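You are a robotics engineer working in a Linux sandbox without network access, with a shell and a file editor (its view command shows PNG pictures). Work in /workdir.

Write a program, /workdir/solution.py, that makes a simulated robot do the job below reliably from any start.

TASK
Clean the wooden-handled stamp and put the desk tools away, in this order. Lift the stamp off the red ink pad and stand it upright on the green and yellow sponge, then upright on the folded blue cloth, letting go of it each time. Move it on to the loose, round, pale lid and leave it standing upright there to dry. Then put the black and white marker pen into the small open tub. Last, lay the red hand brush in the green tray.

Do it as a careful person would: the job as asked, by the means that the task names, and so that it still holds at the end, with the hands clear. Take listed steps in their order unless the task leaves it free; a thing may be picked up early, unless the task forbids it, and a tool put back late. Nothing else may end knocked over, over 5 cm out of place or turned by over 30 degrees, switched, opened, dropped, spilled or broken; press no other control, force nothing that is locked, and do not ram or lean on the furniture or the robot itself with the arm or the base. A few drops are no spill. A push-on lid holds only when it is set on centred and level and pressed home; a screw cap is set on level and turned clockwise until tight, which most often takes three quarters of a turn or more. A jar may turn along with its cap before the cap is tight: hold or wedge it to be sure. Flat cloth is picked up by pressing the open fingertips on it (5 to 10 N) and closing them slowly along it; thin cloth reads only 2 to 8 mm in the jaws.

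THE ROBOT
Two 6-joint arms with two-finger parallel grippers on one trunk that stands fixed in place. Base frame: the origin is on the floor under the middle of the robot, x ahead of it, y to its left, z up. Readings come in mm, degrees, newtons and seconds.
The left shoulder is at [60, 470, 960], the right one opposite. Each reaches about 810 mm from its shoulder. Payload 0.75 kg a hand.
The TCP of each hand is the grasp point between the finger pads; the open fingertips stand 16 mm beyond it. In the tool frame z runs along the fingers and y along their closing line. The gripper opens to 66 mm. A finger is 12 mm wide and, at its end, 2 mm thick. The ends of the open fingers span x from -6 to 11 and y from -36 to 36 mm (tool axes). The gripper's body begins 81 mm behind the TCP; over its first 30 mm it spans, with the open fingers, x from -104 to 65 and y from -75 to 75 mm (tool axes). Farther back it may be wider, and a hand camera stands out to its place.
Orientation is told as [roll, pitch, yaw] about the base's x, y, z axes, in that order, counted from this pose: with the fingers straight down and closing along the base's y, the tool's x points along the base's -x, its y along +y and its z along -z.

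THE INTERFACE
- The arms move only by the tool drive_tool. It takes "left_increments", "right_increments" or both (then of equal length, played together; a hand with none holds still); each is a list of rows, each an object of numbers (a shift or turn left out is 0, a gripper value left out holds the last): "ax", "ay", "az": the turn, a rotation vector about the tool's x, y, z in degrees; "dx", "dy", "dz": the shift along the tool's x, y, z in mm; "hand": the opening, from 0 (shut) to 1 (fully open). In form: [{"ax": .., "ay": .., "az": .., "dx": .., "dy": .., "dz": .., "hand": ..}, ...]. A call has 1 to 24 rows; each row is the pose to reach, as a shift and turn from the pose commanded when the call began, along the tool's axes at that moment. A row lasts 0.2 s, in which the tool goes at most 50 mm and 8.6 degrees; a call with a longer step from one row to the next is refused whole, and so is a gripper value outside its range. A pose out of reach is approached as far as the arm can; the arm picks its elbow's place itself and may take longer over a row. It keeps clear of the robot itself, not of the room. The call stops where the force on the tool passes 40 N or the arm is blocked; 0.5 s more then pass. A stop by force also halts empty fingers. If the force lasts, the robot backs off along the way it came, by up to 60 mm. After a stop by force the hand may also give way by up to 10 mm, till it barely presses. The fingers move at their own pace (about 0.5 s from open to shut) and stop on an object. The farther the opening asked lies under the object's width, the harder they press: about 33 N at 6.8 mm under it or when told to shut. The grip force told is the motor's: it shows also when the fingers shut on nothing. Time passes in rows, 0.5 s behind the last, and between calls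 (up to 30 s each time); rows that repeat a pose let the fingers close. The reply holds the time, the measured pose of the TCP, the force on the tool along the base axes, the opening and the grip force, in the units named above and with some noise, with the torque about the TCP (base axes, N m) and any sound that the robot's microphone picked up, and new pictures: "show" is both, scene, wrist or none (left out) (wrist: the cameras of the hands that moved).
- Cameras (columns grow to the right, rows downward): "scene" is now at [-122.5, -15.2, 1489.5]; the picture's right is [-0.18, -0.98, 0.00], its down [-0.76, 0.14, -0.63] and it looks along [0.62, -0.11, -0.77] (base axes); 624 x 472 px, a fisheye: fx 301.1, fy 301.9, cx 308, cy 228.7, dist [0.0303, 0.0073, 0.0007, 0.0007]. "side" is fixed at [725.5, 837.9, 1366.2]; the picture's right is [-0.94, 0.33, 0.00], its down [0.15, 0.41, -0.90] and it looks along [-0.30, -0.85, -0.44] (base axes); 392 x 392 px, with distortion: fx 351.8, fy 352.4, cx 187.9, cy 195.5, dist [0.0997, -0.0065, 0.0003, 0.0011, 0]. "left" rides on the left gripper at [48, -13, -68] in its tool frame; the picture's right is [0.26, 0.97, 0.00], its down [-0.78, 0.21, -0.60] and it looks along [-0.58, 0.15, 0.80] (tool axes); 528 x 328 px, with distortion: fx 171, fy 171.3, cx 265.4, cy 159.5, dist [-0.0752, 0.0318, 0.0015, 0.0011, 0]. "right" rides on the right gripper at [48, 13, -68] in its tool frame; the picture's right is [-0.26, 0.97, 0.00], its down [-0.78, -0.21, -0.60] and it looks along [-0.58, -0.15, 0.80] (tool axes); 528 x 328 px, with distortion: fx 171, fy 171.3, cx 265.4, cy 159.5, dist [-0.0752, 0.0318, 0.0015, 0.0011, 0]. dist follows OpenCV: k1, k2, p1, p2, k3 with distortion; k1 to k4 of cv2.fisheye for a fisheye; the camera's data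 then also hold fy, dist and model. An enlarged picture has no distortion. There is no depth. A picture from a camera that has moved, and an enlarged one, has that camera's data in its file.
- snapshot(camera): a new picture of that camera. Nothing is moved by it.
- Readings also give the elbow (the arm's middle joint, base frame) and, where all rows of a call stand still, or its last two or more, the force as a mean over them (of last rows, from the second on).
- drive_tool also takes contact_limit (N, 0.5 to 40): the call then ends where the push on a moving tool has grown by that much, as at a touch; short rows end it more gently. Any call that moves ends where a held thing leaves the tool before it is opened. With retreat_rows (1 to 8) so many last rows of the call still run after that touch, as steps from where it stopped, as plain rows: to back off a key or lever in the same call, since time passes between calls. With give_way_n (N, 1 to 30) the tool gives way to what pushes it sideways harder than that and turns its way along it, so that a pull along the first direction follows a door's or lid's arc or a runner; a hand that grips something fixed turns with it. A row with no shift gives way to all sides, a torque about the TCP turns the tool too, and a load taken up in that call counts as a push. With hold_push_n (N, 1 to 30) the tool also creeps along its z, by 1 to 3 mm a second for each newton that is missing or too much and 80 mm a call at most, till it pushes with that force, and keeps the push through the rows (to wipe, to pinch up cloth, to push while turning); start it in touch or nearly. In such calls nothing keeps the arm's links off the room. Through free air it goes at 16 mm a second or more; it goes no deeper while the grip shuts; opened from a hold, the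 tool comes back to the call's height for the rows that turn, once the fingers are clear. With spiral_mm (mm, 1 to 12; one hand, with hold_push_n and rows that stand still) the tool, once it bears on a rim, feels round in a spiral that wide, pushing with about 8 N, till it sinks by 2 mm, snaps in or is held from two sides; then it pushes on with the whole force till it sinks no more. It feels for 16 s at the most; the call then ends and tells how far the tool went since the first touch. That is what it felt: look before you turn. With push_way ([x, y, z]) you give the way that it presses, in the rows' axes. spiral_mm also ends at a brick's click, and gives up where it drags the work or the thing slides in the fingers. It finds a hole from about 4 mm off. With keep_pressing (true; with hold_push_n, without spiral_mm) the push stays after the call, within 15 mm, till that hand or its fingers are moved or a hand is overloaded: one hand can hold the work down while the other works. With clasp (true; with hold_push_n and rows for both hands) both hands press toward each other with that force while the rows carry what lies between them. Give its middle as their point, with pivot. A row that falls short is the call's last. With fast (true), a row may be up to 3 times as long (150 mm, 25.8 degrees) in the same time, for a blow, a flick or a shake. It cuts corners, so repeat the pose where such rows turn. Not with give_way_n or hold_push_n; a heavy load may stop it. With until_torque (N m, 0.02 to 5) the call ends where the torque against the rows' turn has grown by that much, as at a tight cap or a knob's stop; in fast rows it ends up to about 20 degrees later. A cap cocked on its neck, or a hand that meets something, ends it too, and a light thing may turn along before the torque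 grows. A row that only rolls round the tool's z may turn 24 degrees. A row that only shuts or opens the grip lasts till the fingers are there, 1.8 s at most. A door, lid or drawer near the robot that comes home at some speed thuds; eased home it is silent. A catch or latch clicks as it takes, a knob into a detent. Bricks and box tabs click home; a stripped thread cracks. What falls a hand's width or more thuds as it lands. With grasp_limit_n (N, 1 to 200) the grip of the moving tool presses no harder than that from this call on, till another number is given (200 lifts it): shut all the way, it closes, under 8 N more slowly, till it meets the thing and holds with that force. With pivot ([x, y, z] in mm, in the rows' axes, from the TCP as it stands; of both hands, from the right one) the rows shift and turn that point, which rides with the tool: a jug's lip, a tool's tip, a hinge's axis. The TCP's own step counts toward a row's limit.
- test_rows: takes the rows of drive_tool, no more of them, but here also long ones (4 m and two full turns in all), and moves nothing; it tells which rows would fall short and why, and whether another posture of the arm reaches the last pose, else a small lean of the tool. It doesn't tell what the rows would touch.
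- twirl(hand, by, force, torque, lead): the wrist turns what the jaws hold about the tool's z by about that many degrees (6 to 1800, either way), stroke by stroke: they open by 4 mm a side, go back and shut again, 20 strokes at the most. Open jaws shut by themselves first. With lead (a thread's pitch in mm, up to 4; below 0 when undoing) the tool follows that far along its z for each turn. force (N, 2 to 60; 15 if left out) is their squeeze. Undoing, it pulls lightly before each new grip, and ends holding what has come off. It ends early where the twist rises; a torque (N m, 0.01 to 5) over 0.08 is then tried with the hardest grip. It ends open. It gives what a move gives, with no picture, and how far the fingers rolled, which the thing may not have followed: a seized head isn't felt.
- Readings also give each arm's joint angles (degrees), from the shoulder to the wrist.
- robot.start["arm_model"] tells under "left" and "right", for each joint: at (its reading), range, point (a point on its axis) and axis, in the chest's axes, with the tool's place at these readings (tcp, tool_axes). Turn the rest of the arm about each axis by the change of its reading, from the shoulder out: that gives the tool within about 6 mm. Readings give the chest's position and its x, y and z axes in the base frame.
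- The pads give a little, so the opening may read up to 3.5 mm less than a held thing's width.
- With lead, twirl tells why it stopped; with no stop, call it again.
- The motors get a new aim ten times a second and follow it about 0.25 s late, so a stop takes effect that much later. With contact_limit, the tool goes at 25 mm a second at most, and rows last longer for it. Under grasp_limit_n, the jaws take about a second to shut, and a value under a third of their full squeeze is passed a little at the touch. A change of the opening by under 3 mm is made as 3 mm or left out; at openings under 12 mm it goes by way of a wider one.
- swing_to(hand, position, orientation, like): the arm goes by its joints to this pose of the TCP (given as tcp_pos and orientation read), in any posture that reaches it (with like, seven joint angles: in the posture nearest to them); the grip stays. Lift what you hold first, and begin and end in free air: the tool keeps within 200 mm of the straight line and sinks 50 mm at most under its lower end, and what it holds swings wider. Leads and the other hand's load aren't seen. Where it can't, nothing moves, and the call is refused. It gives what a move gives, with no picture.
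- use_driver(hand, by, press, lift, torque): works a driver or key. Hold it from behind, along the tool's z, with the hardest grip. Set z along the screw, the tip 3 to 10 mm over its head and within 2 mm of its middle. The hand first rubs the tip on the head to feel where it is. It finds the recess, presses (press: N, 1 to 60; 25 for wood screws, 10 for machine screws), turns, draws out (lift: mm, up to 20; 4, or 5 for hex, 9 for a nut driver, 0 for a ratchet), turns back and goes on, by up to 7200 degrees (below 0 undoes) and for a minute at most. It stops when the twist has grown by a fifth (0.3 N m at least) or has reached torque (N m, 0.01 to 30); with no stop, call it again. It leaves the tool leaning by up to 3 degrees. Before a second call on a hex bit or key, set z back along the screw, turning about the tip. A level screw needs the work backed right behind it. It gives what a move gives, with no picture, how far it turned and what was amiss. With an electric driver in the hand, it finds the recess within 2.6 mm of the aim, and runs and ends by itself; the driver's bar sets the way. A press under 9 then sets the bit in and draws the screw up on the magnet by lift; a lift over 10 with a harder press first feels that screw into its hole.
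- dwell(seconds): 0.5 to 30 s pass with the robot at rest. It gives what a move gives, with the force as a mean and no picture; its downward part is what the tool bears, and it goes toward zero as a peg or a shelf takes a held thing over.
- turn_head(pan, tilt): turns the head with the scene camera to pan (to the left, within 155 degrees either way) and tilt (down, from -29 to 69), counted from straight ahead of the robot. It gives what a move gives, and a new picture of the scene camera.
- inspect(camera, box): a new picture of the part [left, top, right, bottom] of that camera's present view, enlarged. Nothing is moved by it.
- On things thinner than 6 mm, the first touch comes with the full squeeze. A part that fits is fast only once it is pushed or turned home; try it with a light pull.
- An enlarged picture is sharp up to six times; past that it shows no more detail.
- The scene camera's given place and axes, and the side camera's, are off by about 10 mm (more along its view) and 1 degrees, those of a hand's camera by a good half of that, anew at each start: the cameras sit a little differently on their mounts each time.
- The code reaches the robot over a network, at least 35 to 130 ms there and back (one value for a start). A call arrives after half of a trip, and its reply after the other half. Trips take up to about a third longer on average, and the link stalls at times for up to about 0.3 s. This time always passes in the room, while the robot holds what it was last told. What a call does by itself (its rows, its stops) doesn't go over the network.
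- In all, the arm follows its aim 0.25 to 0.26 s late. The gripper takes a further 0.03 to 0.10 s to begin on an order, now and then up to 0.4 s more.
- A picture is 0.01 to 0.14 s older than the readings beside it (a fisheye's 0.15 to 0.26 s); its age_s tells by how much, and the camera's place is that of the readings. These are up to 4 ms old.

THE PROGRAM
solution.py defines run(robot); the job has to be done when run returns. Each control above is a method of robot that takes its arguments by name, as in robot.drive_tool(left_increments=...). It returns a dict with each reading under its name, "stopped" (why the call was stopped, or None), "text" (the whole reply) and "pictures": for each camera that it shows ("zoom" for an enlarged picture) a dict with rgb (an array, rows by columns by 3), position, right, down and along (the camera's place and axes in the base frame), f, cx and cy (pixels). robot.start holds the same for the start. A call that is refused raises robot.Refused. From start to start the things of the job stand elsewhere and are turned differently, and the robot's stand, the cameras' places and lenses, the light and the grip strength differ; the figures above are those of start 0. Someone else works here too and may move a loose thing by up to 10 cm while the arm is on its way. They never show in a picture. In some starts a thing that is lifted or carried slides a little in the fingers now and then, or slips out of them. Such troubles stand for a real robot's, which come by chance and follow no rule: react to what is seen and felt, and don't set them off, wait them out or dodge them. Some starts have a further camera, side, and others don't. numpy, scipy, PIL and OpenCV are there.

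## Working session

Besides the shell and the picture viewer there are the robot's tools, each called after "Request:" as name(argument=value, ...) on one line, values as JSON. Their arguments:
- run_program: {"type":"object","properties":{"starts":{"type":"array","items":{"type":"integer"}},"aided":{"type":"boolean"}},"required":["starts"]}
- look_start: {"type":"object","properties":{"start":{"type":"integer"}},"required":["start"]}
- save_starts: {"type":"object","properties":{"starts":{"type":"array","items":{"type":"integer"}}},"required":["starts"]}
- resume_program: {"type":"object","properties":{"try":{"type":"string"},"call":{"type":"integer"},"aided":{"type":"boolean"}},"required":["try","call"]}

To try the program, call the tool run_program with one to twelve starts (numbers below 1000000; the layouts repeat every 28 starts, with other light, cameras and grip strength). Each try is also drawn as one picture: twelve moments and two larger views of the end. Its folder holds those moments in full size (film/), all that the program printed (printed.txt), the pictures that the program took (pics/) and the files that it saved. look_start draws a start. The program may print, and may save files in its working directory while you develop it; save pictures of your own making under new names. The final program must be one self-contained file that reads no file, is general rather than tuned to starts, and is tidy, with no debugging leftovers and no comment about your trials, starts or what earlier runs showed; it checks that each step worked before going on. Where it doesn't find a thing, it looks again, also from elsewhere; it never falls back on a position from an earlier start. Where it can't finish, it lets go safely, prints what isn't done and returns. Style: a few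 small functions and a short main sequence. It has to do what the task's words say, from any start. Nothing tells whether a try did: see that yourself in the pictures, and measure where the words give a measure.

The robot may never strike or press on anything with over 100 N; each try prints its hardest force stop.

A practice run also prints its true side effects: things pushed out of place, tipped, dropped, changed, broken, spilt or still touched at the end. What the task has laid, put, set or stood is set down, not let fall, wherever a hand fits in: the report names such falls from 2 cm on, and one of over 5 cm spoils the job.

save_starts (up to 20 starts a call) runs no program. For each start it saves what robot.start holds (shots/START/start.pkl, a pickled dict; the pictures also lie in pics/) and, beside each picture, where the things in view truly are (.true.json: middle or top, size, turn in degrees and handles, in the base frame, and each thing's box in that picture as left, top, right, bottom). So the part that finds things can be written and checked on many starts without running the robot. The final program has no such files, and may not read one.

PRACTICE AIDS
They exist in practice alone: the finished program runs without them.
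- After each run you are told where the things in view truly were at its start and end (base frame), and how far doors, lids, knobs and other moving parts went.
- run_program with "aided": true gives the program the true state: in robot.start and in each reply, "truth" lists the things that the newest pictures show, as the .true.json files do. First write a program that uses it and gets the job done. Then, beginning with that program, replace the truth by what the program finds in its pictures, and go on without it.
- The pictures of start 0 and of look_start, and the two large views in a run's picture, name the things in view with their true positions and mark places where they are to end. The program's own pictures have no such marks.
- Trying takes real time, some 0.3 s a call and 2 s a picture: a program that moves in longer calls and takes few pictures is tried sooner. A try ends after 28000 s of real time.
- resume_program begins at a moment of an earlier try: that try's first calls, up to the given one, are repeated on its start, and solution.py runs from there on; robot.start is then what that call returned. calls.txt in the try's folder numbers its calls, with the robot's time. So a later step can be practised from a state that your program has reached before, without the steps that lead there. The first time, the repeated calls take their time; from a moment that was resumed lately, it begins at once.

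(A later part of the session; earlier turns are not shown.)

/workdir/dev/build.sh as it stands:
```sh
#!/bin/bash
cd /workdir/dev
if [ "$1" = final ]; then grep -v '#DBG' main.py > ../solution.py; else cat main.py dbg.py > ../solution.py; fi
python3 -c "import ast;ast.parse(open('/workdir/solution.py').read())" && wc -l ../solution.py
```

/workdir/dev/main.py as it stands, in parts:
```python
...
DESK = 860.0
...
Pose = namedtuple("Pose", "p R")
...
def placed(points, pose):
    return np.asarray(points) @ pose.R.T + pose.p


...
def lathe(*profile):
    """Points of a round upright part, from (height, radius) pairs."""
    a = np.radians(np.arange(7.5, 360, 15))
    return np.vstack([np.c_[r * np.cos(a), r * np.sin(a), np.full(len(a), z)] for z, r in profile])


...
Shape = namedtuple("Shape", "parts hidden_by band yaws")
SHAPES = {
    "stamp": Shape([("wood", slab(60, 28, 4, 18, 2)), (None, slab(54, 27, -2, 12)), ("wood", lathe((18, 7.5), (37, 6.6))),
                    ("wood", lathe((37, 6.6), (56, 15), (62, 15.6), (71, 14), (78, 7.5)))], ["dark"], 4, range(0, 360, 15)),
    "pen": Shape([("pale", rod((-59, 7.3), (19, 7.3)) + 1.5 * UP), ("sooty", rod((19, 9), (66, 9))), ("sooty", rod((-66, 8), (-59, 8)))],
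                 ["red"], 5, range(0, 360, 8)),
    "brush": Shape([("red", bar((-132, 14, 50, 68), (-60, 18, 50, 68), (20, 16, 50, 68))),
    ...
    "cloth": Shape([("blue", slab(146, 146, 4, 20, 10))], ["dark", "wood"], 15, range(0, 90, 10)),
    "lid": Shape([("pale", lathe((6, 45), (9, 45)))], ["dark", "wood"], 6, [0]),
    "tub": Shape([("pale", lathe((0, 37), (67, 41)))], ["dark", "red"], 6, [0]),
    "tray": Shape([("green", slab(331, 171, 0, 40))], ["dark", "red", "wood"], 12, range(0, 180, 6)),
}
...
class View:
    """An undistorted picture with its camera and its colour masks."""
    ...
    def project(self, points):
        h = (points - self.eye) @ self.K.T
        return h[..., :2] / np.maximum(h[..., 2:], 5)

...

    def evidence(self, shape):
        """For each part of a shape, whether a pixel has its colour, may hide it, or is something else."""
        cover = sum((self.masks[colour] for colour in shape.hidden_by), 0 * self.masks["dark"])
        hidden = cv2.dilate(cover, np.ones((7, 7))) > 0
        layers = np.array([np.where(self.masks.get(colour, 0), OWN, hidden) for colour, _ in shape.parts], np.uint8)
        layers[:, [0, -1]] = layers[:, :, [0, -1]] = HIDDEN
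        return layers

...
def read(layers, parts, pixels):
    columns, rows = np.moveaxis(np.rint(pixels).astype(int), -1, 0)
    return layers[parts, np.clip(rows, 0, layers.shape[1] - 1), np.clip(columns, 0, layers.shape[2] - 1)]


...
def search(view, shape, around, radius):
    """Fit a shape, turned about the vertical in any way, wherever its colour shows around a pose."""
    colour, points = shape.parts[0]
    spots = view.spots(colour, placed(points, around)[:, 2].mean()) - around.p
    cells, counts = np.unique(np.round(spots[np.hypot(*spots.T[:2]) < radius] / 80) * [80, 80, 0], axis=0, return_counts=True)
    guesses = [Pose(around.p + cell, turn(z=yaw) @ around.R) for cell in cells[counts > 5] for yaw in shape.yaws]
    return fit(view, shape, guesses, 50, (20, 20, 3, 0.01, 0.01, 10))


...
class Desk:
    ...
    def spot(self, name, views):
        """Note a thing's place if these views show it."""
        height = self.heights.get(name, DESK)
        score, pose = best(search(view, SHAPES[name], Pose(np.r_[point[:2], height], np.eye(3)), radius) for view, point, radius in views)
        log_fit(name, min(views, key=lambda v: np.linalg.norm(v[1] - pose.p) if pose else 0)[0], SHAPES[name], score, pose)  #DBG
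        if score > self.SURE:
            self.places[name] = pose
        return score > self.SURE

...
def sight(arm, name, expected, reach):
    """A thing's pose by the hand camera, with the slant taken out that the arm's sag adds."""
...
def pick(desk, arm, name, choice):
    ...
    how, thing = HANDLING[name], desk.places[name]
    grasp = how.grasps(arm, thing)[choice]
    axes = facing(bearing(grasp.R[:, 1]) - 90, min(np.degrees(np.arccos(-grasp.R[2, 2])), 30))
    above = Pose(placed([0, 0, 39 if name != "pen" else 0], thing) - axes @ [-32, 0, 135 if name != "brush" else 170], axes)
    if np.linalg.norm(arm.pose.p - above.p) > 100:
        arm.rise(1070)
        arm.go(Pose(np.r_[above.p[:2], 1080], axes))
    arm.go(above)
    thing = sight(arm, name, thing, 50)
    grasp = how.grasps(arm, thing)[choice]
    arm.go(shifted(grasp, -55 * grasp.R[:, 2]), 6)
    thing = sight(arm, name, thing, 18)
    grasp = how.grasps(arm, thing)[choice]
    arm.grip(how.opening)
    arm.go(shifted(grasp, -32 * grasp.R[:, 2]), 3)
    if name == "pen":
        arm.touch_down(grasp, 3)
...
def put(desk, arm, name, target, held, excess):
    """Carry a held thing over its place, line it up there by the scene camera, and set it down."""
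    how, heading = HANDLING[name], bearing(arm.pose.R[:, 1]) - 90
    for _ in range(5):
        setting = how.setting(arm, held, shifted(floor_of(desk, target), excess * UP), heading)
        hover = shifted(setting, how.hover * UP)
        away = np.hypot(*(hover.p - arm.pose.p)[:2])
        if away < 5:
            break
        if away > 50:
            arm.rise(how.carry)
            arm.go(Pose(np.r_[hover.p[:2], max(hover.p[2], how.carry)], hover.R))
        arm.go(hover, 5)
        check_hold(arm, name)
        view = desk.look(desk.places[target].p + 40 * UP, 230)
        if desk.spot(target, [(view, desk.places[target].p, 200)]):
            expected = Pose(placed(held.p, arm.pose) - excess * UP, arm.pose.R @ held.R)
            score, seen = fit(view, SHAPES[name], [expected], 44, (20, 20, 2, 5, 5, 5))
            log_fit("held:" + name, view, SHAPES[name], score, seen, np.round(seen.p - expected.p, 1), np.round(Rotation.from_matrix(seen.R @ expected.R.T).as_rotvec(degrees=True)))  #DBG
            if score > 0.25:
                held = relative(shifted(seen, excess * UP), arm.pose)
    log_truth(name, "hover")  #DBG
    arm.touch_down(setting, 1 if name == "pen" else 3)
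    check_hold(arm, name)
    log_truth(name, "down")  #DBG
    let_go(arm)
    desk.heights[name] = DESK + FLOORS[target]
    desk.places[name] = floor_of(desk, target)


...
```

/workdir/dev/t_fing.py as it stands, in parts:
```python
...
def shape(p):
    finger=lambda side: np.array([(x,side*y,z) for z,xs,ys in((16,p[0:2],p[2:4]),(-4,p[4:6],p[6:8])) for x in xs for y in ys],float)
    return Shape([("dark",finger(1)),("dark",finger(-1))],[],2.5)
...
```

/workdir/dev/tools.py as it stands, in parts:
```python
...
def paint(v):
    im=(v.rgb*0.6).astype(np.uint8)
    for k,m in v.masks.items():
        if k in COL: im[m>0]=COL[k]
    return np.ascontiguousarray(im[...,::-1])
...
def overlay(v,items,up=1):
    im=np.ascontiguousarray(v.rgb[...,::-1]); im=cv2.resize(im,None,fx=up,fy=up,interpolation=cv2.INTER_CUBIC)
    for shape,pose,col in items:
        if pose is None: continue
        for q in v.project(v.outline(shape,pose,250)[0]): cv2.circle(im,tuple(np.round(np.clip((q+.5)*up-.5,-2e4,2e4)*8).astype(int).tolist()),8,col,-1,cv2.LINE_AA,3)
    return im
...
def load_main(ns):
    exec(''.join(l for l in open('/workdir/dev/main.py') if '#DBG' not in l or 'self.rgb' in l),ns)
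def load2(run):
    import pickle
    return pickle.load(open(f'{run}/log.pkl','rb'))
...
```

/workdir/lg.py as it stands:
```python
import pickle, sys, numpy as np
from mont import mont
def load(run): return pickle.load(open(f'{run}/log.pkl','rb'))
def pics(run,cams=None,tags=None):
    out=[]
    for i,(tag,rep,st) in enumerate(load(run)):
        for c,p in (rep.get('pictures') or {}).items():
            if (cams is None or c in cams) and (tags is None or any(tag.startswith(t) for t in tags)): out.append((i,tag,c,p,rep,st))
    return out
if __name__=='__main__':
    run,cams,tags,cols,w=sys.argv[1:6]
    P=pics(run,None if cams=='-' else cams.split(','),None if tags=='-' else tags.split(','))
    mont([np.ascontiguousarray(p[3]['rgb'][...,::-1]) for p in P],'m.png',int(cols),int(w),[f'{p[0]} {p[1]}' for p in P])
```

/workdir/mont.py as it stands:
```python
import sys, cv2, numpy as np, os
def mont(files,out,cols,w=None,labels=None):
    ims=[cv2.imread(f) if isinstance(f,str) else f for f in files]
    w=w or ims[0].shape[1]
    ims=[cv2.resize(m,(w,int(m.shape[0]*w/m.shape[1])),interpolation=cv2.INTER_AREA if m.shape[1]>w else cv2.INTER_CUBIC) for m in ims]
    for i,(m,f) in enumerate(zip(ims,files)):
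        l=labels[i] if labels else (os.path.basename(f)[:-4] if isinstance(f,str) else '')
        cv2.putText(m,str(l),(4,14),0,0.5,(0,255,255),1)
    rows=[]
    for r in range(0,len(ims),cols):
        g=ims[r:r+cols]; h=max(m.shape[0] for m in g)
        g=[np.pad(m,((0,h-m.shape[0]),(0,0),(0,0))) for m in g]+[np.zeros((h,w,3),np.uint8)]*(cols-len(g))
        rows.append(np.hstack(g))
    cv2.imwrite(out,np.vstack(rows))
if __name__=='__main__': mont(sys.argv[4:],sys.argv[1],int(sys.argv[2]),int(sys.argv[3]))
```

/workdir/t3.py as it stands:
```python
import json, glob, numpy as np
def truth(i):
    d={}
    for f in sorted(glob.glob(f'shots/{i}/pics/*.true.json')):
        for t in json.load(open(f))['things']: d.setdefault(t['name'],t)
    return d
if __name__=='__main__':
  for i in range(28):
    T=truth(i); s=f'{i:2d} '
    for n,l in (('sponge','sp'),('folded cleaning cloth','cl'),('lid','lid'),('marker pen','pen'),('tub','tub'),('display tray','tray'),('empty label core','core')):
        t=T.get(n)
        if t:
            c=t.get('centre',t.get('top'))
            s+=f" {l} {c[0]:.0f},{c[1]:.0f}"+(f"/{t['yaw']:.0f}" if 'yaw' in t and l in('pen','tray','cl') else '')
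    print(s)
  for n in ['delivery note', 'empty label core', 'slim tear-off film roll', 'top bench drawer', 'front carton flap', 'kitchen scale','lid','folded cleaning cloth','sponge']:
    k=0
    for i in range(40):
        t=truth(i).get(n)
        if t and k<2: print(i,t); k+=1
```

View /workdir/m.png

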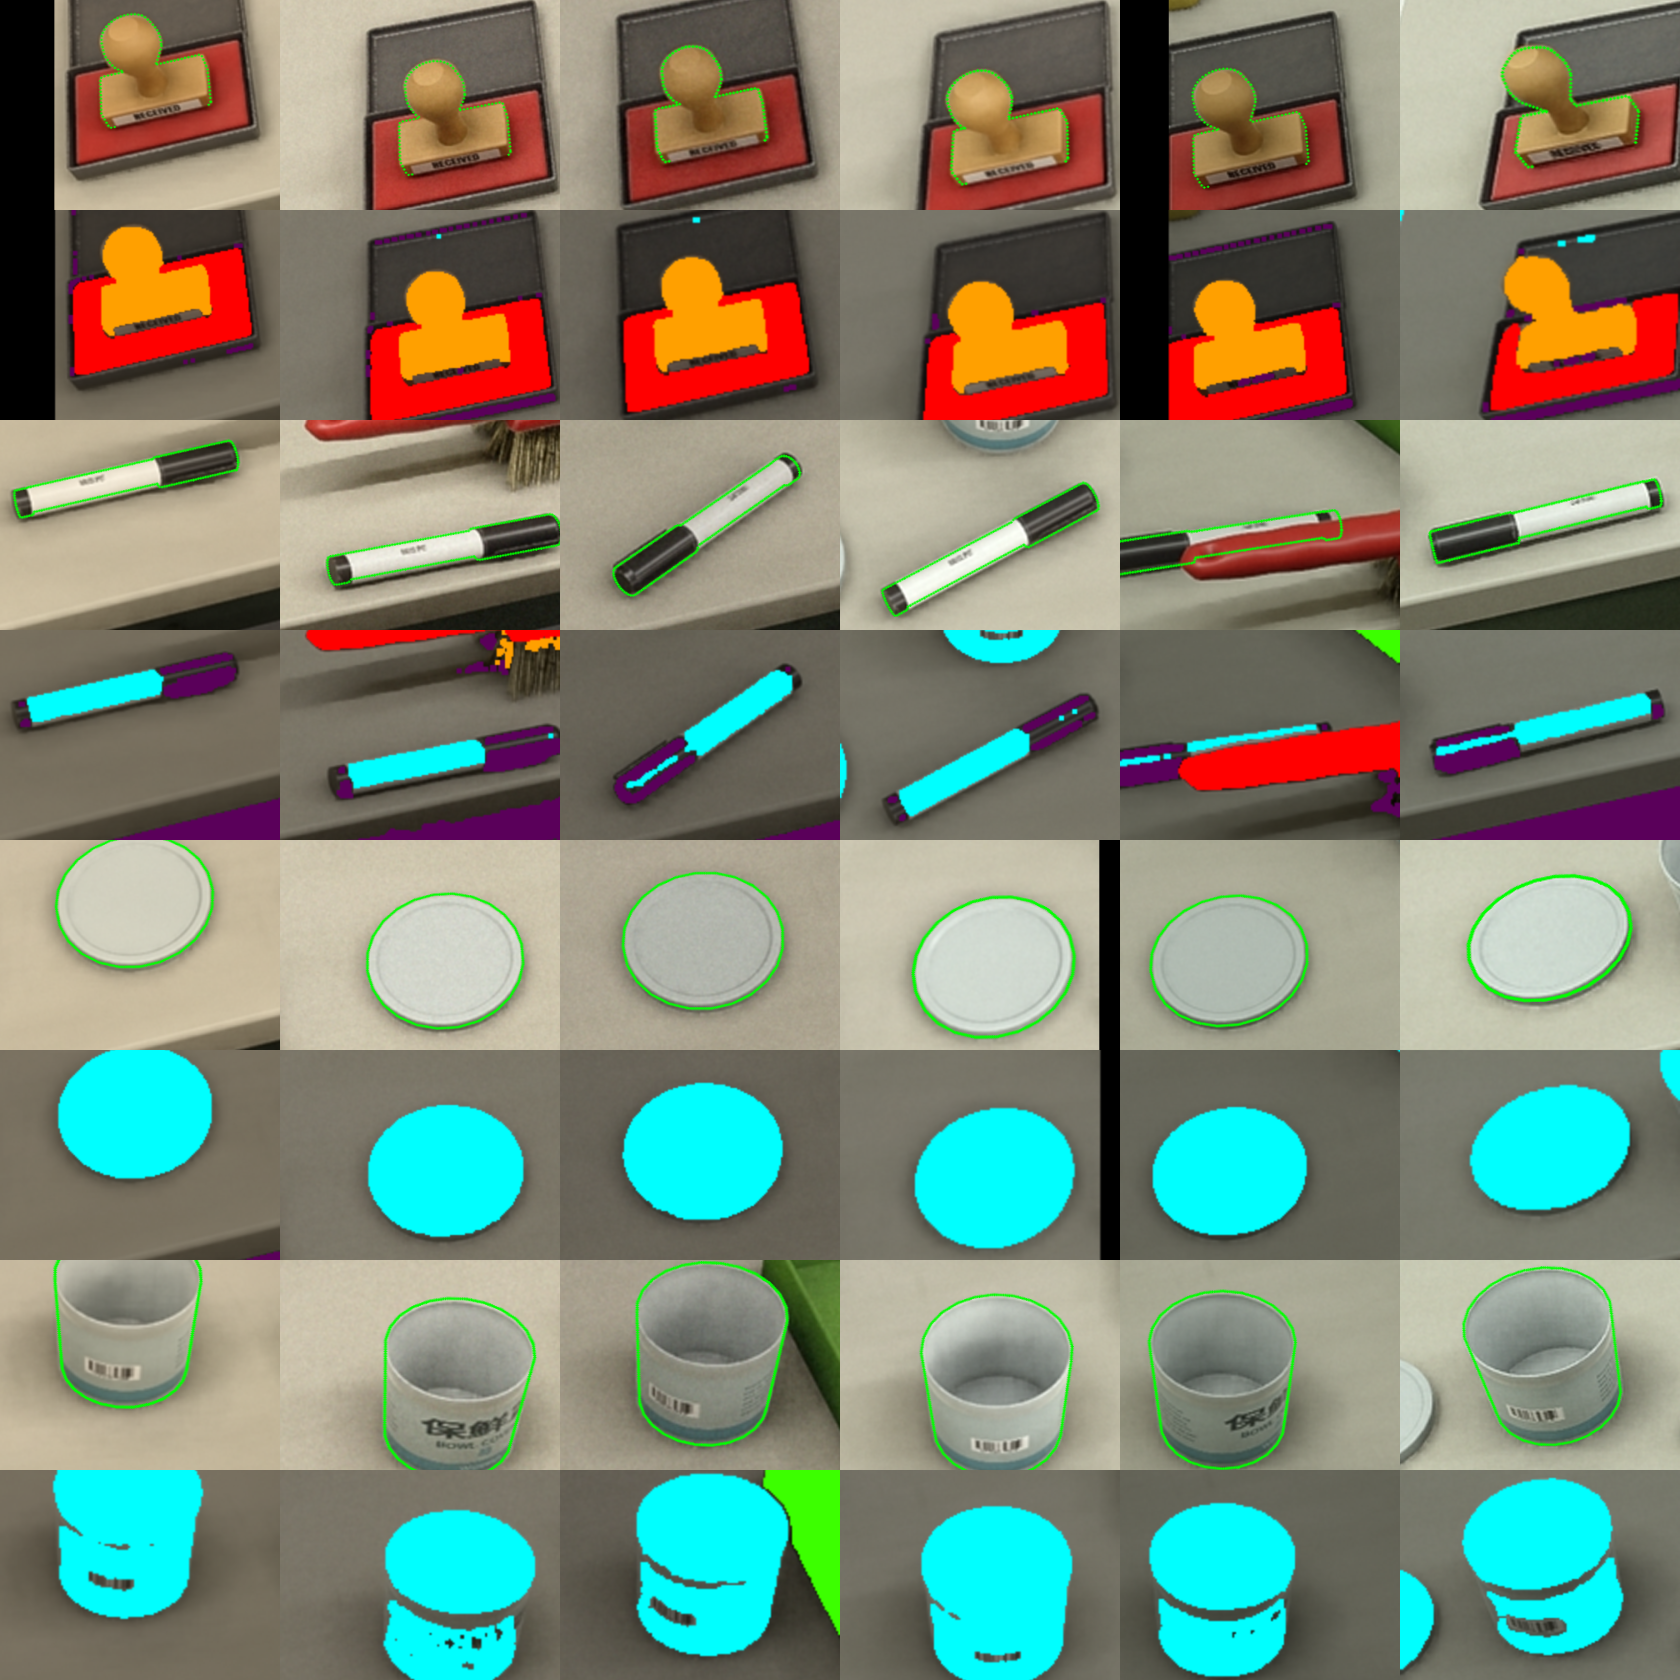

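```bash
cd /workdir/dev && python3 - <<'EOF'
s=open('main.py').read()
s=s.replace("50, (20, 20, 3, 0.01, 0.01, 10))","50, (20, 20, 0.1, 0.01, 0.01, 10))")
s=s.replace('''    "lid": Shape([("pale", lathe((6, 45), (9, 45)))], ["dark", "wood"], 6, [0]),
    "tub": Shape([("pale", lathe((0, 37), (67, 41)))], ["dark", "red"], 6, [0]),
''','''    "tub": Shape([("pale", lathe((2, 36), (67, 41)))], ["dark", "red"], 7, [0]),
    "lid": Shape([("pale", lathe((6, 45), (9, 45)))], ["dark", "wood"], 6, [0]),
''')
s=s.replace('''    def evidence(self, shape):''','''    def blank(self, shape, pose):
        """Take a known thing out of its colour's mask."""
        for colour, points in shape.parts:
            cv2.fillConvexPoly(self.masks[colour], cv2.convexHull(self.project(placed(points, pose)).astype(np.int32)), 0)

    def evidence(self, shape):''')
s=s.replace('''        height = self.heights.get(name, DESK)
''','''        if name == "lid" and "tub" in self.places:  # the tub's mouth looks like a lid
            for view, _, _ in views:
                view.blank(SHAPES["tub"], self.places["tub"])
        height = self.heights.get(name, DESK)
''')
s=s.replace("thing = sight(arm, name, thing, 50)","thing = sight(arm, name, thing, 60)").replace("44, (20, 20, 2, 5, 5, 5))","56, (20, 20, 0.1, 5, 5, 5))")
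open('main.py','w').write(s)
EOF
python3 t_survey.py 'runs/008*' | sed -E 's/[0-9.]+\/[0-9.]+ //g'; ./build.sh
```

```text
15: stamp [28 -2] | pen [34 -3] | brush [29 -3] | sponge [34  2] | cloth [29  8] | tub [38 -3] | lid [31 -2] | tray [41 -3] |  10.1
   wrong lid [array([277., -83., 860.]), array([ 473., -310.,  860.])]
2: stamp [ -8 -13] | pen [-18  -5] | brush [-26  -3] | sponge [-16 -21] | cloth [-28 -16] | tub [-24 -11] | lid [-13 -11] | tray [-33  -7] |  9.4
   wrong lid [array([ 514., -284.,  860.])]
22: stamp [5 0] | pen [ 1 -6] | brush [-2  4] | sponge [8 1] | cloth [ 4 -3] | tub [ 5 -6] | lid [ 4 -2] | tray [  6 -11] |  9.3
27: stamp [-12  -7] | pen [-15  -3] | brush [-24   8] | sponge [-20 -13] | cloth [-29  -8] | tub [-19  -4] | lid [-15  -6] | tray [-23  -1] |  9.7
   wrong lid [array([ 463., -180.,  860.])]
5: stamp [-7 13] | pen [-5 25] | brush [-6 38] | sponge [-13  15] | cloth [-19  23] | tub [-8 25] | lid [ 123 -144] | tray [-1 35] |  10.7
8: stamp [ 1 -8] | pen [ 4 -4] | brush [1 7] | sponge [ 2 -8] | cloth [-5 -8] | tub [ 4 -5] | lid [ 4 -6] | tray [ 8 -5] |  8.5
688 ../solution.py
```

Request:
run_program(starts=[5,8], aided=true)

```text
start 5: the program ran to its end; ended at 239 s after 171 calls; force stops 2, the hardest at 40 N; side effects: none; picture: runs/009_start5/film.png
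truly, at the start (base frame, mm): rubber stamp middle [324.0, 124.0, 913.0], turned -90.0 degrees; sponge middle [514.0, 187.0, 876.0]; folded cleaning cloth middle [612.0, -5.0, 870.0], turned -142.0 degrees; lid middle [340.0, -36.0, 865.0], turned -90.0 degrees; marker pen middle [330.0, -291.0, 869.0], turned 85.0 degrees; tub top [416.0, -190.0, 864.0], turned -47.0 degrees; hand brush middle [271.0, -384.0, 899.0], turned -93.0 degrees; display tray top [478.0, -564.0, 864.0], turned 113.0 degrees; small bowl cover tub middle [416.0, -190.0, 894.0], turned -47.0 degrees; delivery note middle [470.0, 324.0, 860.0], turned -90.0 degrees; kitchen scale middle [605.0, 499.0, 869.0], turned 0.0 degrees; empty label core middle [580.0, 304.0, 891.0], turned -90.0 degrees
truly, at the end (base frame, mm): rubber stamp middle [347.0, -38.0, 908.0], turned -100.0 degrees; sponge middle [514.0, 186.0, 876.0]; folded cleaning cloth middle [609.0, -1.0, 870.0], turned -141.0 degrees; lid middle [340.0, -35.0, 865.0], turned -90.0 degrees; marker pen middle [423.0, -175.0, 917.0], turned 64.0 degrees; tub top [412.0, -189.0, 864.0], turned -48.0 degrees; hand brush middle [270.0, -384.0, 899.0], turned -89.0 degrees; display tray top [478.0, -564.0, 864.0], turned 113.0 degrees; delivery note middle [470.0, 324.0, 860.0], turned -90.0 degrees; kitchen scale middle [605.0, 499.0, 869.0], turned 0.0 degrees
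truly, parts that move: top bench drawer slides from 0 (shut) to 400 (open) mm: 0 at the start, 0 to 0 on the way, 0 at the end; front carton flap turns from 0 (shut) to 150 (open) degrees: 128 at the start, 128 to 128 on the way, 128 at the end; clear key slides from 0 (shut) to 4 (open) mm: -0 at the start, -0 to -0 on the way, -0 at the end; print key slides from 0 (shut) to 4 (open) mm: -0 at the start, -0 to -0 on the way, -0 at the end; station power switch turns from -12 (shut) to 12 (open) degrees: 12 at the start, 12 to 12 on the way, 12 at the end; kitchen scale tare button slides from 0 (shut) to 2 (open) mm: -0 at the start, -0 to -0 on the way, -0 at the end; left carton flap turns from 0 (shut) to 150 (open) degrees: 108 at the start, 108 to 108 on the way, 108 at the end; right carton flap turns from 0 (shut) to 150 (open) degrees: 112 at the start, 112 to 112 on the way, 112 at the end
pen to tub: the pen is not where it was
brush to tray: the brush is not where it was
brush to tray: the brush is not where it was
brush to tray: the brush is not where it was
brush to tray: the brush is not where it was
brush to tray: the brush is not where it was
Not done: brush to tray

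start 8: the program crashed; ended at 199 s after 142 calls; force stops 0; side effects: none; picture: runs/009_start8/film.png
truly, at the start (base frame, mm): rubber stamp middle [424.0, 296.0, 913.0], turned -90.0 degrees; sponge middle [735.0, 362.0, 876.0]; folded cleaning cloth middle [666.0, 156.0, 870.0], turned 133.0 degrees; lid middle [440.0, 136.0, 865.0], turned -90.0 degrees; marker pen middle [381.0, -114.0, 869.0], turned 92.0 degrees; tub top [428.0, 21.0, 864.0], turned 112.0 degrees; hand brush middle [383.0, -387.0, 899.0], turned 79.0 degrees; display tray top [619.0, -284.0, 864.0], turned -83.0 degrees; small bowl cover tub middle [428.0, 21.0, 894.0], turned 112.0 degrees; ink pad middle [460.0, 296.0, 868.0], turned -90.0 degrees
truly, at the end (base frame, mm): rubber stamp middle [444.0, 134.0, 908.0], turned -110.0 degrees; sponge middle [735.0, 362.0, 876.0]; folded cleaning cloth middle [666.0, 156.0, 870.0], turned 133.0 degrees; lid middle [440.0, 135.0, 865.0], turned -90.0 degrees; marker pen middle [486.0, 89.0, 869.0], turned 9.0 degrees; tub top [432.0, -15.0, 864.0], turned 95.0 degrees; hand brush middle [383.0, -387.0, 899.0], turned 79.0 degrees; display tray top [619.0, -284.0, 864.0], turned -83.0 degrees; delivery note middle [570.0, 496.0, 860.0], turned -90.0 degrees; ink pad middle [461.0, 299.0, 868.0], turned -90.0 degrees
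truly, parts that move: top bench drawer slides from 0 (shut) to 400 (open) mm: 0 at the start, 0 to 0 on the way, 0 at the end; front carton flap turns from 0 (shut) to 150 (open) degrees: 128 at the start, 128 to 128 on the way, 128 at the end; kitchen scale tare button slides from 0 (shut) to 2 (open) mm: -0 at the start, -0 to -0 on the way, -0 at the end; left carton flap turns from 0 (shut) to 150 (open) degrees: 108 at the start, 108 to 108 on the way, 108 at the end; clear key slides from 0 (shut) to 4 (open) mm: -0 at the start, -0 to -0 on the way, -0 at the end; right carton flap turns from 0 (shut) to 150 (open) degrees: 112 at the start, 112 to 112 on the way, 112 at the end; right cupboard door turns from 0 (shut) to 105 (open) degrees: 0 at the start, 0 to 0 on the way, 0 at the end
pen to tub: the pen is not in the hand
pen to tub: the arm was stopped on its way
solution.py:529: RuntimeWarning: invalid value encountered in arccos
  axes = facing(bearing(grasp.R[:, 1]) - 90, min(np.degrees(np.arccos(-grasp.R[2, 2])), 30))
Traceback (most recent call last):
  File "solution.py", line 686, in run
    try: _run(Recorder(robot))
         ~~~~^^^^^^^^^^^^^^^^^
  File "solution.py", line 645, in run
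    if not transfer(desk, name, target):
           ~~~~~~~~^^^^^^^^^^^^^^^^^^^^
  File "solution.py", line 625, in transfer
    put(desk, arm, name, target, *pick(desk, arm, name, choice))
                                  ~~~~^^^^^^^^^^^^^^^^^^^^^^^^^
  File "solution.py", line 534, in pick
    arm.go(above)
    ~~~~~~^^^^^^^
  File "solution.py", line 319, in go
    if self.move(goal):
       ~~~~~~~~~^^^^^^
  File "solution.py", line 300, in move
    start, end = self.to_polar(origin), self.to_polar(self.within_reach(goal))
                                        ~~~~~~~~~~~~~^^^^^^^^^^^^^^^^^^^^^^^^^
  File "solution.py", line 281, in to_polar
    lean = Rotation.align_vectors([axes[:, 2]], [UP])[0]
           ~~~~~~~~~~~~~~~~~~~~~~^^^^^^^^^^^^^^^^^^^^
  File "scipy/spatial/transform/_rotation.pyx", line 3592, in scipy.spatial.transform._rotation.Rotation.align_vectors
  File "scipy/spatial/transform/_rotation.pyx", line 2692, in scipy.spatial.transform._rotation.Rotation.__mul__
  File "scipy/spatial/transform/_rotation.pyx", line 870, in scipy.spatial.transform._rotation.Rotation.__init__
ValueError: Found zero norm quaternions in `quat`.
```

```bash
cd /workdir && cat > dev/fits.py <<'EOF'
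# usage: fits.py RUN names(comma, prefix) [cols] [w] [ids] [mask]
from tools import *
import sys,os; os.chdir('/workdir'); load_main(globals())
ims=[];labs=[]
for run_ in sys.argv[1].split(','):
  L,F=load2('runs/'+run_); names=sys.argv[2].split(','); ids=eval(sys.argv[5]) if len(sys.argv)>5 else None
  for name,i,eye,parts,score,pose in F:
    if any(name.startswith(n) for n in names) and (not ids or i in ids):
        v=View(L[i][1]['pictures']['zoom']); v.eye=eye
        im=overlay(v,[(Shape(parts,[],0,0),None if pose is None else Pose(*pose),(0,255,0))])
        if len(sys.argv)>6: im=np.vstack([im,paint(v)])
        ims.append(im); labs.append(f'{i} {name} {score:.2f}')
mont(ims,'m.png',int(sys.argv[3]),int(sys.argv[4]),labs)
EOF
grep -v "m#\|grip\|STOP.*changed" runs/009_start5/dbg.txt | cut -c1-170 | head -75; echo; grep -A70 "== pen" runs/009_start8/dbg.txt | grep -v "grip\|File\|~~\|tips" | cut -c1-150 | head -48; python3 dev/fits.py 009_start5,009_start8 hand:pen,hand:brush,held 6 300
```

```text
   fit#4 stamp 0.79 ([317, 137, 874], 91) ([324.0, 124.0, 913.0], -90.0, 0)
   fit#5 pen 0.55 ([326, -266, 860], 86) ([330.0, -291.0, 869.0], 85.0, 0)
   fit#6 brush 0.68 ([265, -346, 860], 87) ([271.0, -384.0, 899.0], -93.0, 0)
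   fit#4 sponge 1.00 ([501, 202, 860], -2) ([514.0, 187.0, 876.0], None, None)
   fit#5 cloth 0.90 ([593, 18, 860], 38) ([612.0, -5.0, 870.0], -142.0, 0)
   fit#5 tub 0.94 ([408, -165, 860], 7) ([416.0, -190.0, 894.0], -47.0, 0)
   fit#5 lid 0.79 ([336, -19, 860], 0) ([340.0, -36.0, 865.0], -90.0, 0)
   fit#6 tray 0.61 ([478, -528, 860], 114) ([478.0, -564.0, 864.0], 113.0, None)
   fit#7 stamp 0.69 ([317, 137, 874], 91) ([324.0, 124.0, 913.0], -90.0, 0)
   options [(11, 'l', 0), (13, 'l', 1), (16, 'l', 2), (20, 'l', 3), (157, 'r', 0), (112, 'r', 1), (85, 'r', 2), (63, 'r', 3)]
== stamp sponge left 0
   fit#10 tips 0.49 ([251, 217, 1015], 127) [-8.   4.3  1.2] 
   fit#10 hand:stamp 0.91 ([321, 135, 864], 93) [ 4.7 -2.5 -9.7] ([324.0, 124.0, 913.0], -90.0, 0)
   fit#12 tips 0.48 ([296, 159, 967], 127) [-8.1  4.2  1.4] 
   fit#12 hand:stamp 0.80 ([326, 135, 870], 93) [4.4 0.2 5.6] ([324.0, 124.0, 913.0], -90.0, 0)
   truth grasped stamp ([324.0, 124.0, 913.0], -90.0, 1)
   truth lifted stamp ([326.0, 126.0, 992.0], -89.0, 2)
   fit#23 sponge 0.76 ([500, 202, 860], 177) ([514.0, 187.0, 876.0], None, None)
   fit#23 held:stamp 0.41 ([491, 212, 930], 111) [-11.4   7.9   0.1] [-2.  2. -2.] ([503.0, 199.0, 971.0], -70.0, 3)
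   fit#26 sponge 0.74 ([500, 202, 860], 177) ([514.0, 187.0, 876.0], None, None)
   fit#26 held:stamp 0.41 ([500, 202, 932], 111) [-0.4  0.1  0.1] [-1.  1.  0.] ([511.0, 189.0, 973.0], -70.0, 4)
   truth hover stamp ([511.0, 189.0, 973.0], -70.0, 4)
   truth down stamp ([511.0, 187.0, 948.0], -70.0, 5)
   truth left stamp ([515.0, 184.0, 931.0], -70.0, 0)
   truth left sponge ([514.0, 186.0, 876.0], None, None)
   fit#34 sponge 0.60 ([500, 201, 860], -1) ([514.0, 186.0, 876.0], None, None)
   fit#35 stamp 0.99 ([501, 199, 892], 110) ([515.0, 184.0, 931.0], -70.0, 0)
   offset [0.6 1.9]
   fit#36 stamp 0.99 ([501, 199, 892], 110) ([515.0, 184.0, 931.0], -70.0, 0)
   options [(69, 'l', 0), (39, 'l', 1), (18, 'l', 2), (22, 'l', 3), (252, 'r', 0), (189, 'r', 1), (133, 'r', 2), (95, 'r', 3)]
== stamp cloth left 2
   fit#38 tips 0.49 ([414, 248, 1037], 148) [-7.9  3.8  0.6] 
   fit#38 hand:stamp 0.89 ([510, 190, 880], 111) [  8.9  -8.9 -11.7] ([515.0, 184.0, 931.0], -70.0, 0)
   fit#41 tips 0.40 ([473, 210, 971], 148) [-7.3  4.1  0.1] 
   fit#41 hand:stamp 0.57 ([515, 198, 886], 113) [5.3 8.6 6.1] ([515.0, 184.0, 931.0], -70.0, 0)
   truth grasped stamp ([516.0, 185.0, 931.0], -69.0, 1)
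   truth lifted stamp ([518.0, 187.0, 990.0], -69.0, 2)
   fit#53 cloth 0.75 ([593, 18, 860], 38) ([612.0, -5.0, 870.0], -142.0, 0)
   fit#53 held:stamp 0.14 ([571, 25, 919], 102) [-19.5   8.9   0.1] [-1.  2. -1.] ([585.0, 5.0, 957.0], -79.0, 5)
   truth hover stamp ([585.0, 5.0, 957.0], -79.0, 5)
   truth down stamp ([587.0, 8.0, 920.0], -79.0, 2)
   truth left stamp ([588.0, 7.0, 919.0], -79.0, 0)
   truth left cloth ([609.0, -1.0, 870.0], -141.0, 0)
   fit#61 cloth 0.89 ([590, 21, 860], 39) ([609.0, -1.0, 870.0], -141.0, 0)
   fit#62 stamp 0.92 ([573, 28, 880], 100) ([588.0, 7.0, 919.0], -79.0, 0)
   offset [ 8.8 16.6]
   fit#63 stamp 0.91 ([573, 28, 880], 101) ([588.0, 7.0, 919.0], -79.0, 0)
   options [(48, 'l', 0), (18, 'l', 1), (21, 'l', 2), (25, 'l', 3), (86, 'r', 0), (55, 'r', 1), (28, 'r', 2), (26, 'r', 3)]
== stamp lid left 1
   fit#65 tips 0.49 ([494, 90, 1025], 139) [-7.8  4.5  0.7] 
   fit#65 hand:stamp 0.92 ([588, 13, 865], 107) [ 15.3 -15.6 -14.5] ([588.0, 7.0, 919.0], -79.0, 0)
   fit#68 tips 0.48 ([561, 33, 963], 139) [-7.5  4.4  0.2] 
   fit#68 hand:stamp 0.61 ([589, 17, 876], 105) [ 1.2  4.8 10.4] ([588.0, 7.0, 919.0], -79.0, 0)
   truth grasped stamp ([589.0, 7.0, 919.0], -79.0, 0)
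   STOP stopped in row 3 (left hand): the force on the tool passed its limit at 40 N (the readings are from after the 
   truth lifted stamp ([589.0, 7.0, 934.0], -79.0, 1)
   STOP stopped in row 4 (left hand): the force on the tool passed its limit at 40 N (the readings are from after the 
   fit#79 lid 0.47 ([337, -18, 860], -2) ([340.0, -36.0, 865.0], -90.0, 0)
   fit#79 held:stamp 0.38 ([321, -14, 908], 82) [-14.6   6.3   0.1] [-3. -5. -2.] ([326.0, -29.0, 948.0], -101.0, 7)
   fit#82 lid 0.38 ([337, -19, 860], 2) ([340.0, -36.0, 865.0], -90.0, 0)
   truth hover stamp ([346.0, -34.0, 945.0], -99.0, 1)
   truth down stamp ([347.0, -38.0, 908.0], -100.0, 0)
   truth left stamp ([347.0, -38.0, 908.0], -100.0, 0)
   truth left lid ([340.0, -35.0, 865.0], -90.0, 0)
   fit#90 lid 0.42 ([336, -19, 860], 2) ([340.0, -35.0, 865.0], -90.0, 0)
   fit#93 lid 0.54 ([336, -18, 860], 4) ([340.0, -35.0, 865.0], -90.0, 0)
   fit#95 stamp 0.89 ([339, -19, 869], 81) ([347.0, -38.0, 908.0], -100.0, 0)
   offset [3.3 1.4]
   fit#96 pen 0.58 ([326, -266, 860], 86) ([330.0, -291.0, 869.0], 85.0, 0)
   options [(376, 'l', 0), (299, 'l', 1), (66, 'r', 0), (61, 'r', 1)]
== pen tub right 1
   fit#100 tips 0.42 ([323, -303, 989], -95) [-5.3  1.7 -5.3] 
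   fit#100 hand:pen 0.88 ([330, -298, 850], 88) [  4.  -31.4  -9.6] ([330.0, -291.0, 869.0], 85.0, 0)
   fit#102 tips 0.48 ([332, -260, 916], -92) [-5.1  1.9 -6.5] 
   fit#102 hand:pen 0.08 ([322, -269, 854], 88) [-7.6 28.3  3.9] ([323.0, -231.0, 869.0], 86.0, 0)

== pen tub right 1
   m#93 park<transfer l t=118 [ 304  540 1156] e [-2.2  3.9 -3.7] [-2  0  0] F [  1  -1 -10] gap 66.0 J [-18 -17  89   2 108  -2]
   m#95 go<pick r t=128 [ 386 -150 1068] e [ -0.3   0.4 -11.5] [-2  1  0] F [-16 -17 -12] gap 66.0 J [ 45  22  58  -1 102 -48]
   m#96 go<pick r t=129 [ 388 -145  988] e [ 1.7  5.2 -7.4] [0 1 0] F [12 13  6] gap 66.0 J [ 44  22  74   0  85 -48]
   fit#97 hand:pen 0.85 ([384, -120, 852], 91) [-1.2 -1.6 -8.3] ([381.0, -114.0, 869.0], 92.0, 0)
   m#98 go<pick r t=131 [383 -81 933] e [-0.3 -3.8  8.8] [0 0 0] F [-13 -17  -3] gap 66.0 J [ 50  32  68   0  80 -40]
   m#99 go<pick r t=132 [384 -76 926] e [0.3 1.1 0.9] [0 0 0] F [-11 -14   0] gap 66.0 J [ 50  33  68   0  79 -40]
   fit#100 hand:pen 0.57 ([382, -111, 848], 90) [-1.8  8.9 -4.1] ([381.0, -114.0, 869.0], 92.0, 0)
   m#102 go<pick r t=134 [385 -68 902] e [2.9 0.9 3.3] [0 0 0] F [-1 -2  3] gap 38.0 J [ 51  36  67   0  77 -40]
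   m#103 go<pick r t=135 [383 -69 898] e [ 0.9 -0.3 -1.2] [0 0 0] F [5 7 5] gap 38.0 J [ 51  36  68   0  76 -39]
   m#104 go<touch_down r t=136 [381 -69 891] e [-0.6  0.2  1.9] [0 0 0] F [ 0 -1  4] gap 38.0 J [ 51  36  69   0  75 -39]
   STOP stopped in row 3 (right hand): the force on the tool changed by as much as was asked; the commanded pose now l
   m#105 touch_down<pick r t=137 [380 -70 887] e [-2.3 -0.7 38.3] [0 0 0] F [-4 -4 -3] gap 38.0 J [ 52  36  70   0  75 -39]
   STOP stopped in row 1 (right hand): the force on the tool changed by as much as was asked; the commanded pose now l
   m#106 touch_down<pick r t=138 [379 -71 888] e [-3.2 -1.9 38.8] [-1  0  0] F [-2 -2  0] gap 38.0 J [ 52  36  70   0  75 -39]
   truth grasped pen ([379.0, -115.0, 869.0], 91.0, 8)
   STOP stopped in row 3 (right hand): the held thing left the tool; the commanded pose is now the measured one
   m#108 rise<pick r t=141 [378 -70 925] e [ -0.4   0.1 -95.3] [-1  1  0] F [4 6 2] gap 0.0 J [ 52  36  63   0  84 -39]
   truth lifted pen ([378.0, -115.0, 869.0], 91.0, 0)
PRINT pen to tub: the pen is not in the hand
   m#110 let_go<transfer r t=143 [ 379  -70 1012] e [-0.9 -1.4 -2.6] [0 0 0] F [-12 -17 -11] gap 32.0 J [ 52  36  46   0 101 -39]
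   m#112 rise<let_go r t=146 [ 381  -67 1057] e [  2.2   2.9 -13.2] [ 3 -3  0] F [ -3  -5 -10] gap 66.0 J [ 52  35  38   0 105 -39]
   m#114 park<transfer r t=153 [  11 -734 1138] e [ -4.3 -12.6 -21.8] [ 3 -2  0] F [ -3 -14   9] gap 66.0 J [-101  -13   89    1  108   -2]
   fit#115 pen 0.78 ([382, -119, 860], 91) ([378.0, -115.0, 869.0], 91.0, 0)
   options [(195, 'l', 0), (108, 'l', 1), (40, 'r', 0), (24, 'r', 1)]
== pen tub right 1
   m#117 go<pick r t=163 [ 386 -151 1070] e [  3.3   0.  -10. ] [-2  1 -1] F [-15 -17 -12] gap 66.0 J [ 45  22  58  -1 102 -46]
   m#118 go<pick r t=165 [ 386 -148  984] e [  3.1   2.6 -11.2] [-1  1  0] F [16 15  5] gap 66.0 J [ 45  22  75   0  85 -47]
   fit#119 hand:pen 0.86 ([382, -120, 850], 89) [-0.3 -1.  -9.8] ([378.0, -115.0, 869.0], 91.0, 0)
   m#120 go<pick r t=166 [381 -81 936] e [-1.5 -3.8 12.3] [ 1 -1  0] F [-14 -16  -2] gap 66.0 J [ 50  31  69   0  79 -39]
   m#121 go<pick r t=167 [381 -76 924] e [-1.4  1.6  0.2] [0 0 0] F [-10 -14   0] gap 66.0 J [ 51  33  68   0  79 -38]
   fit#122 hand:pen 0.59 ([379, -112, 849], 89) [-3.   8.2 -1.5] ([378.0, -115.0, 869.0], 91.0, 0)
   m#124 go<pick r t=170 [381 -69 905] e [1.8 0.5 4.1] [ 1 -1  0] F [4 3 7] gap 38.0 J [ 51  34  69   0  76 -38]
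   m#125 go<pick r t=170 [378 -71 896] e [-0.8 -1.6 -4.6] [0 1 0] F [-14 -19  -3] gap 38.0 J [ 51  35  69   0  76 -38]
   m#126 go<pick r t=172 [378 -70 896] e [-1.5 -0.2 -4.1] [-1  0  0] F [-6 -8 -1] gap 38.0 J [ 52  35  69   0  76 -38]
   m#127 go<pick r t=172 [379 -68 898] e [-0.2  1.9 -2.5] [0 0 0] F [5 6 1] gap 38.0 J [ 52  35  68   0  76 -38]
   m#128 go<touch_down r t=173 [380 -68 893] e [0.2 1.8 2.6] [0 0 0] F [ 9 11  4] gap 38.0 J [ 52  35  70   0  75 -38]
   STOP stopped in row 8 (right hand): the force on the tool changed by as much as was asked; the commanded pose now l
   m#129 touch_down<pick r t=176 [380 -69 886] e [ 0.7  0.5 35.7] [ 0 -1  0] F [-11 -13  -4] gap 38.0 J [ 52  36  71   0  73 -38]
   STOP stopped in row 2 (right hand): the force on the tool changed by as much as was asked; the commanded pose now l
   m#130 touch_down<pick r t=177 [379 -70 886] e [ 0.1 -0.2 35.9] [0 0 0] F [-7 -8 -2] gap 38.0 J [ 52  36  70   0  74 -38]
   truth grasped pen ([380.0, -114.0, 869.0], 91.0, 14)
   m#132 rise<pick r t=180 [ 382  -68 1007] e [  2.3   1.5 -13.2] [-1  1  0] F [ -6  -7 -10] gap 15.2 J [ 51  35  48   0  98 -38]
   truth lifted pen ([382.0, -113.0, 989.0], 92.0, 18)
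   m#133 go<put r t=182 [ 433   33 1056] e [-2.8  0.1  3.7] [0 0 1] F [15 15  3] gap 15.2 J [ 45  25  72  46  40 -58]
   m#134 go<put r t=183 [ 436   32 1052] e [-0.  -0.7 -0.1] [0 0 0] F [14 14  3] gap 15.2 J [ 45  25  73  46  38 -59]
   fit#135 tub 0.90 ([432, 16, 860], -2) ([428.0, 21.0, 894.0], 112.0, 0)
   fit#135 held:pen 0.03 ([441, 21, 1007], 80) [  2.3 -20.   -1.3] [-5. -1. -2.] ([442.0, 17.0, 1008.0], 79.0, 57)
```

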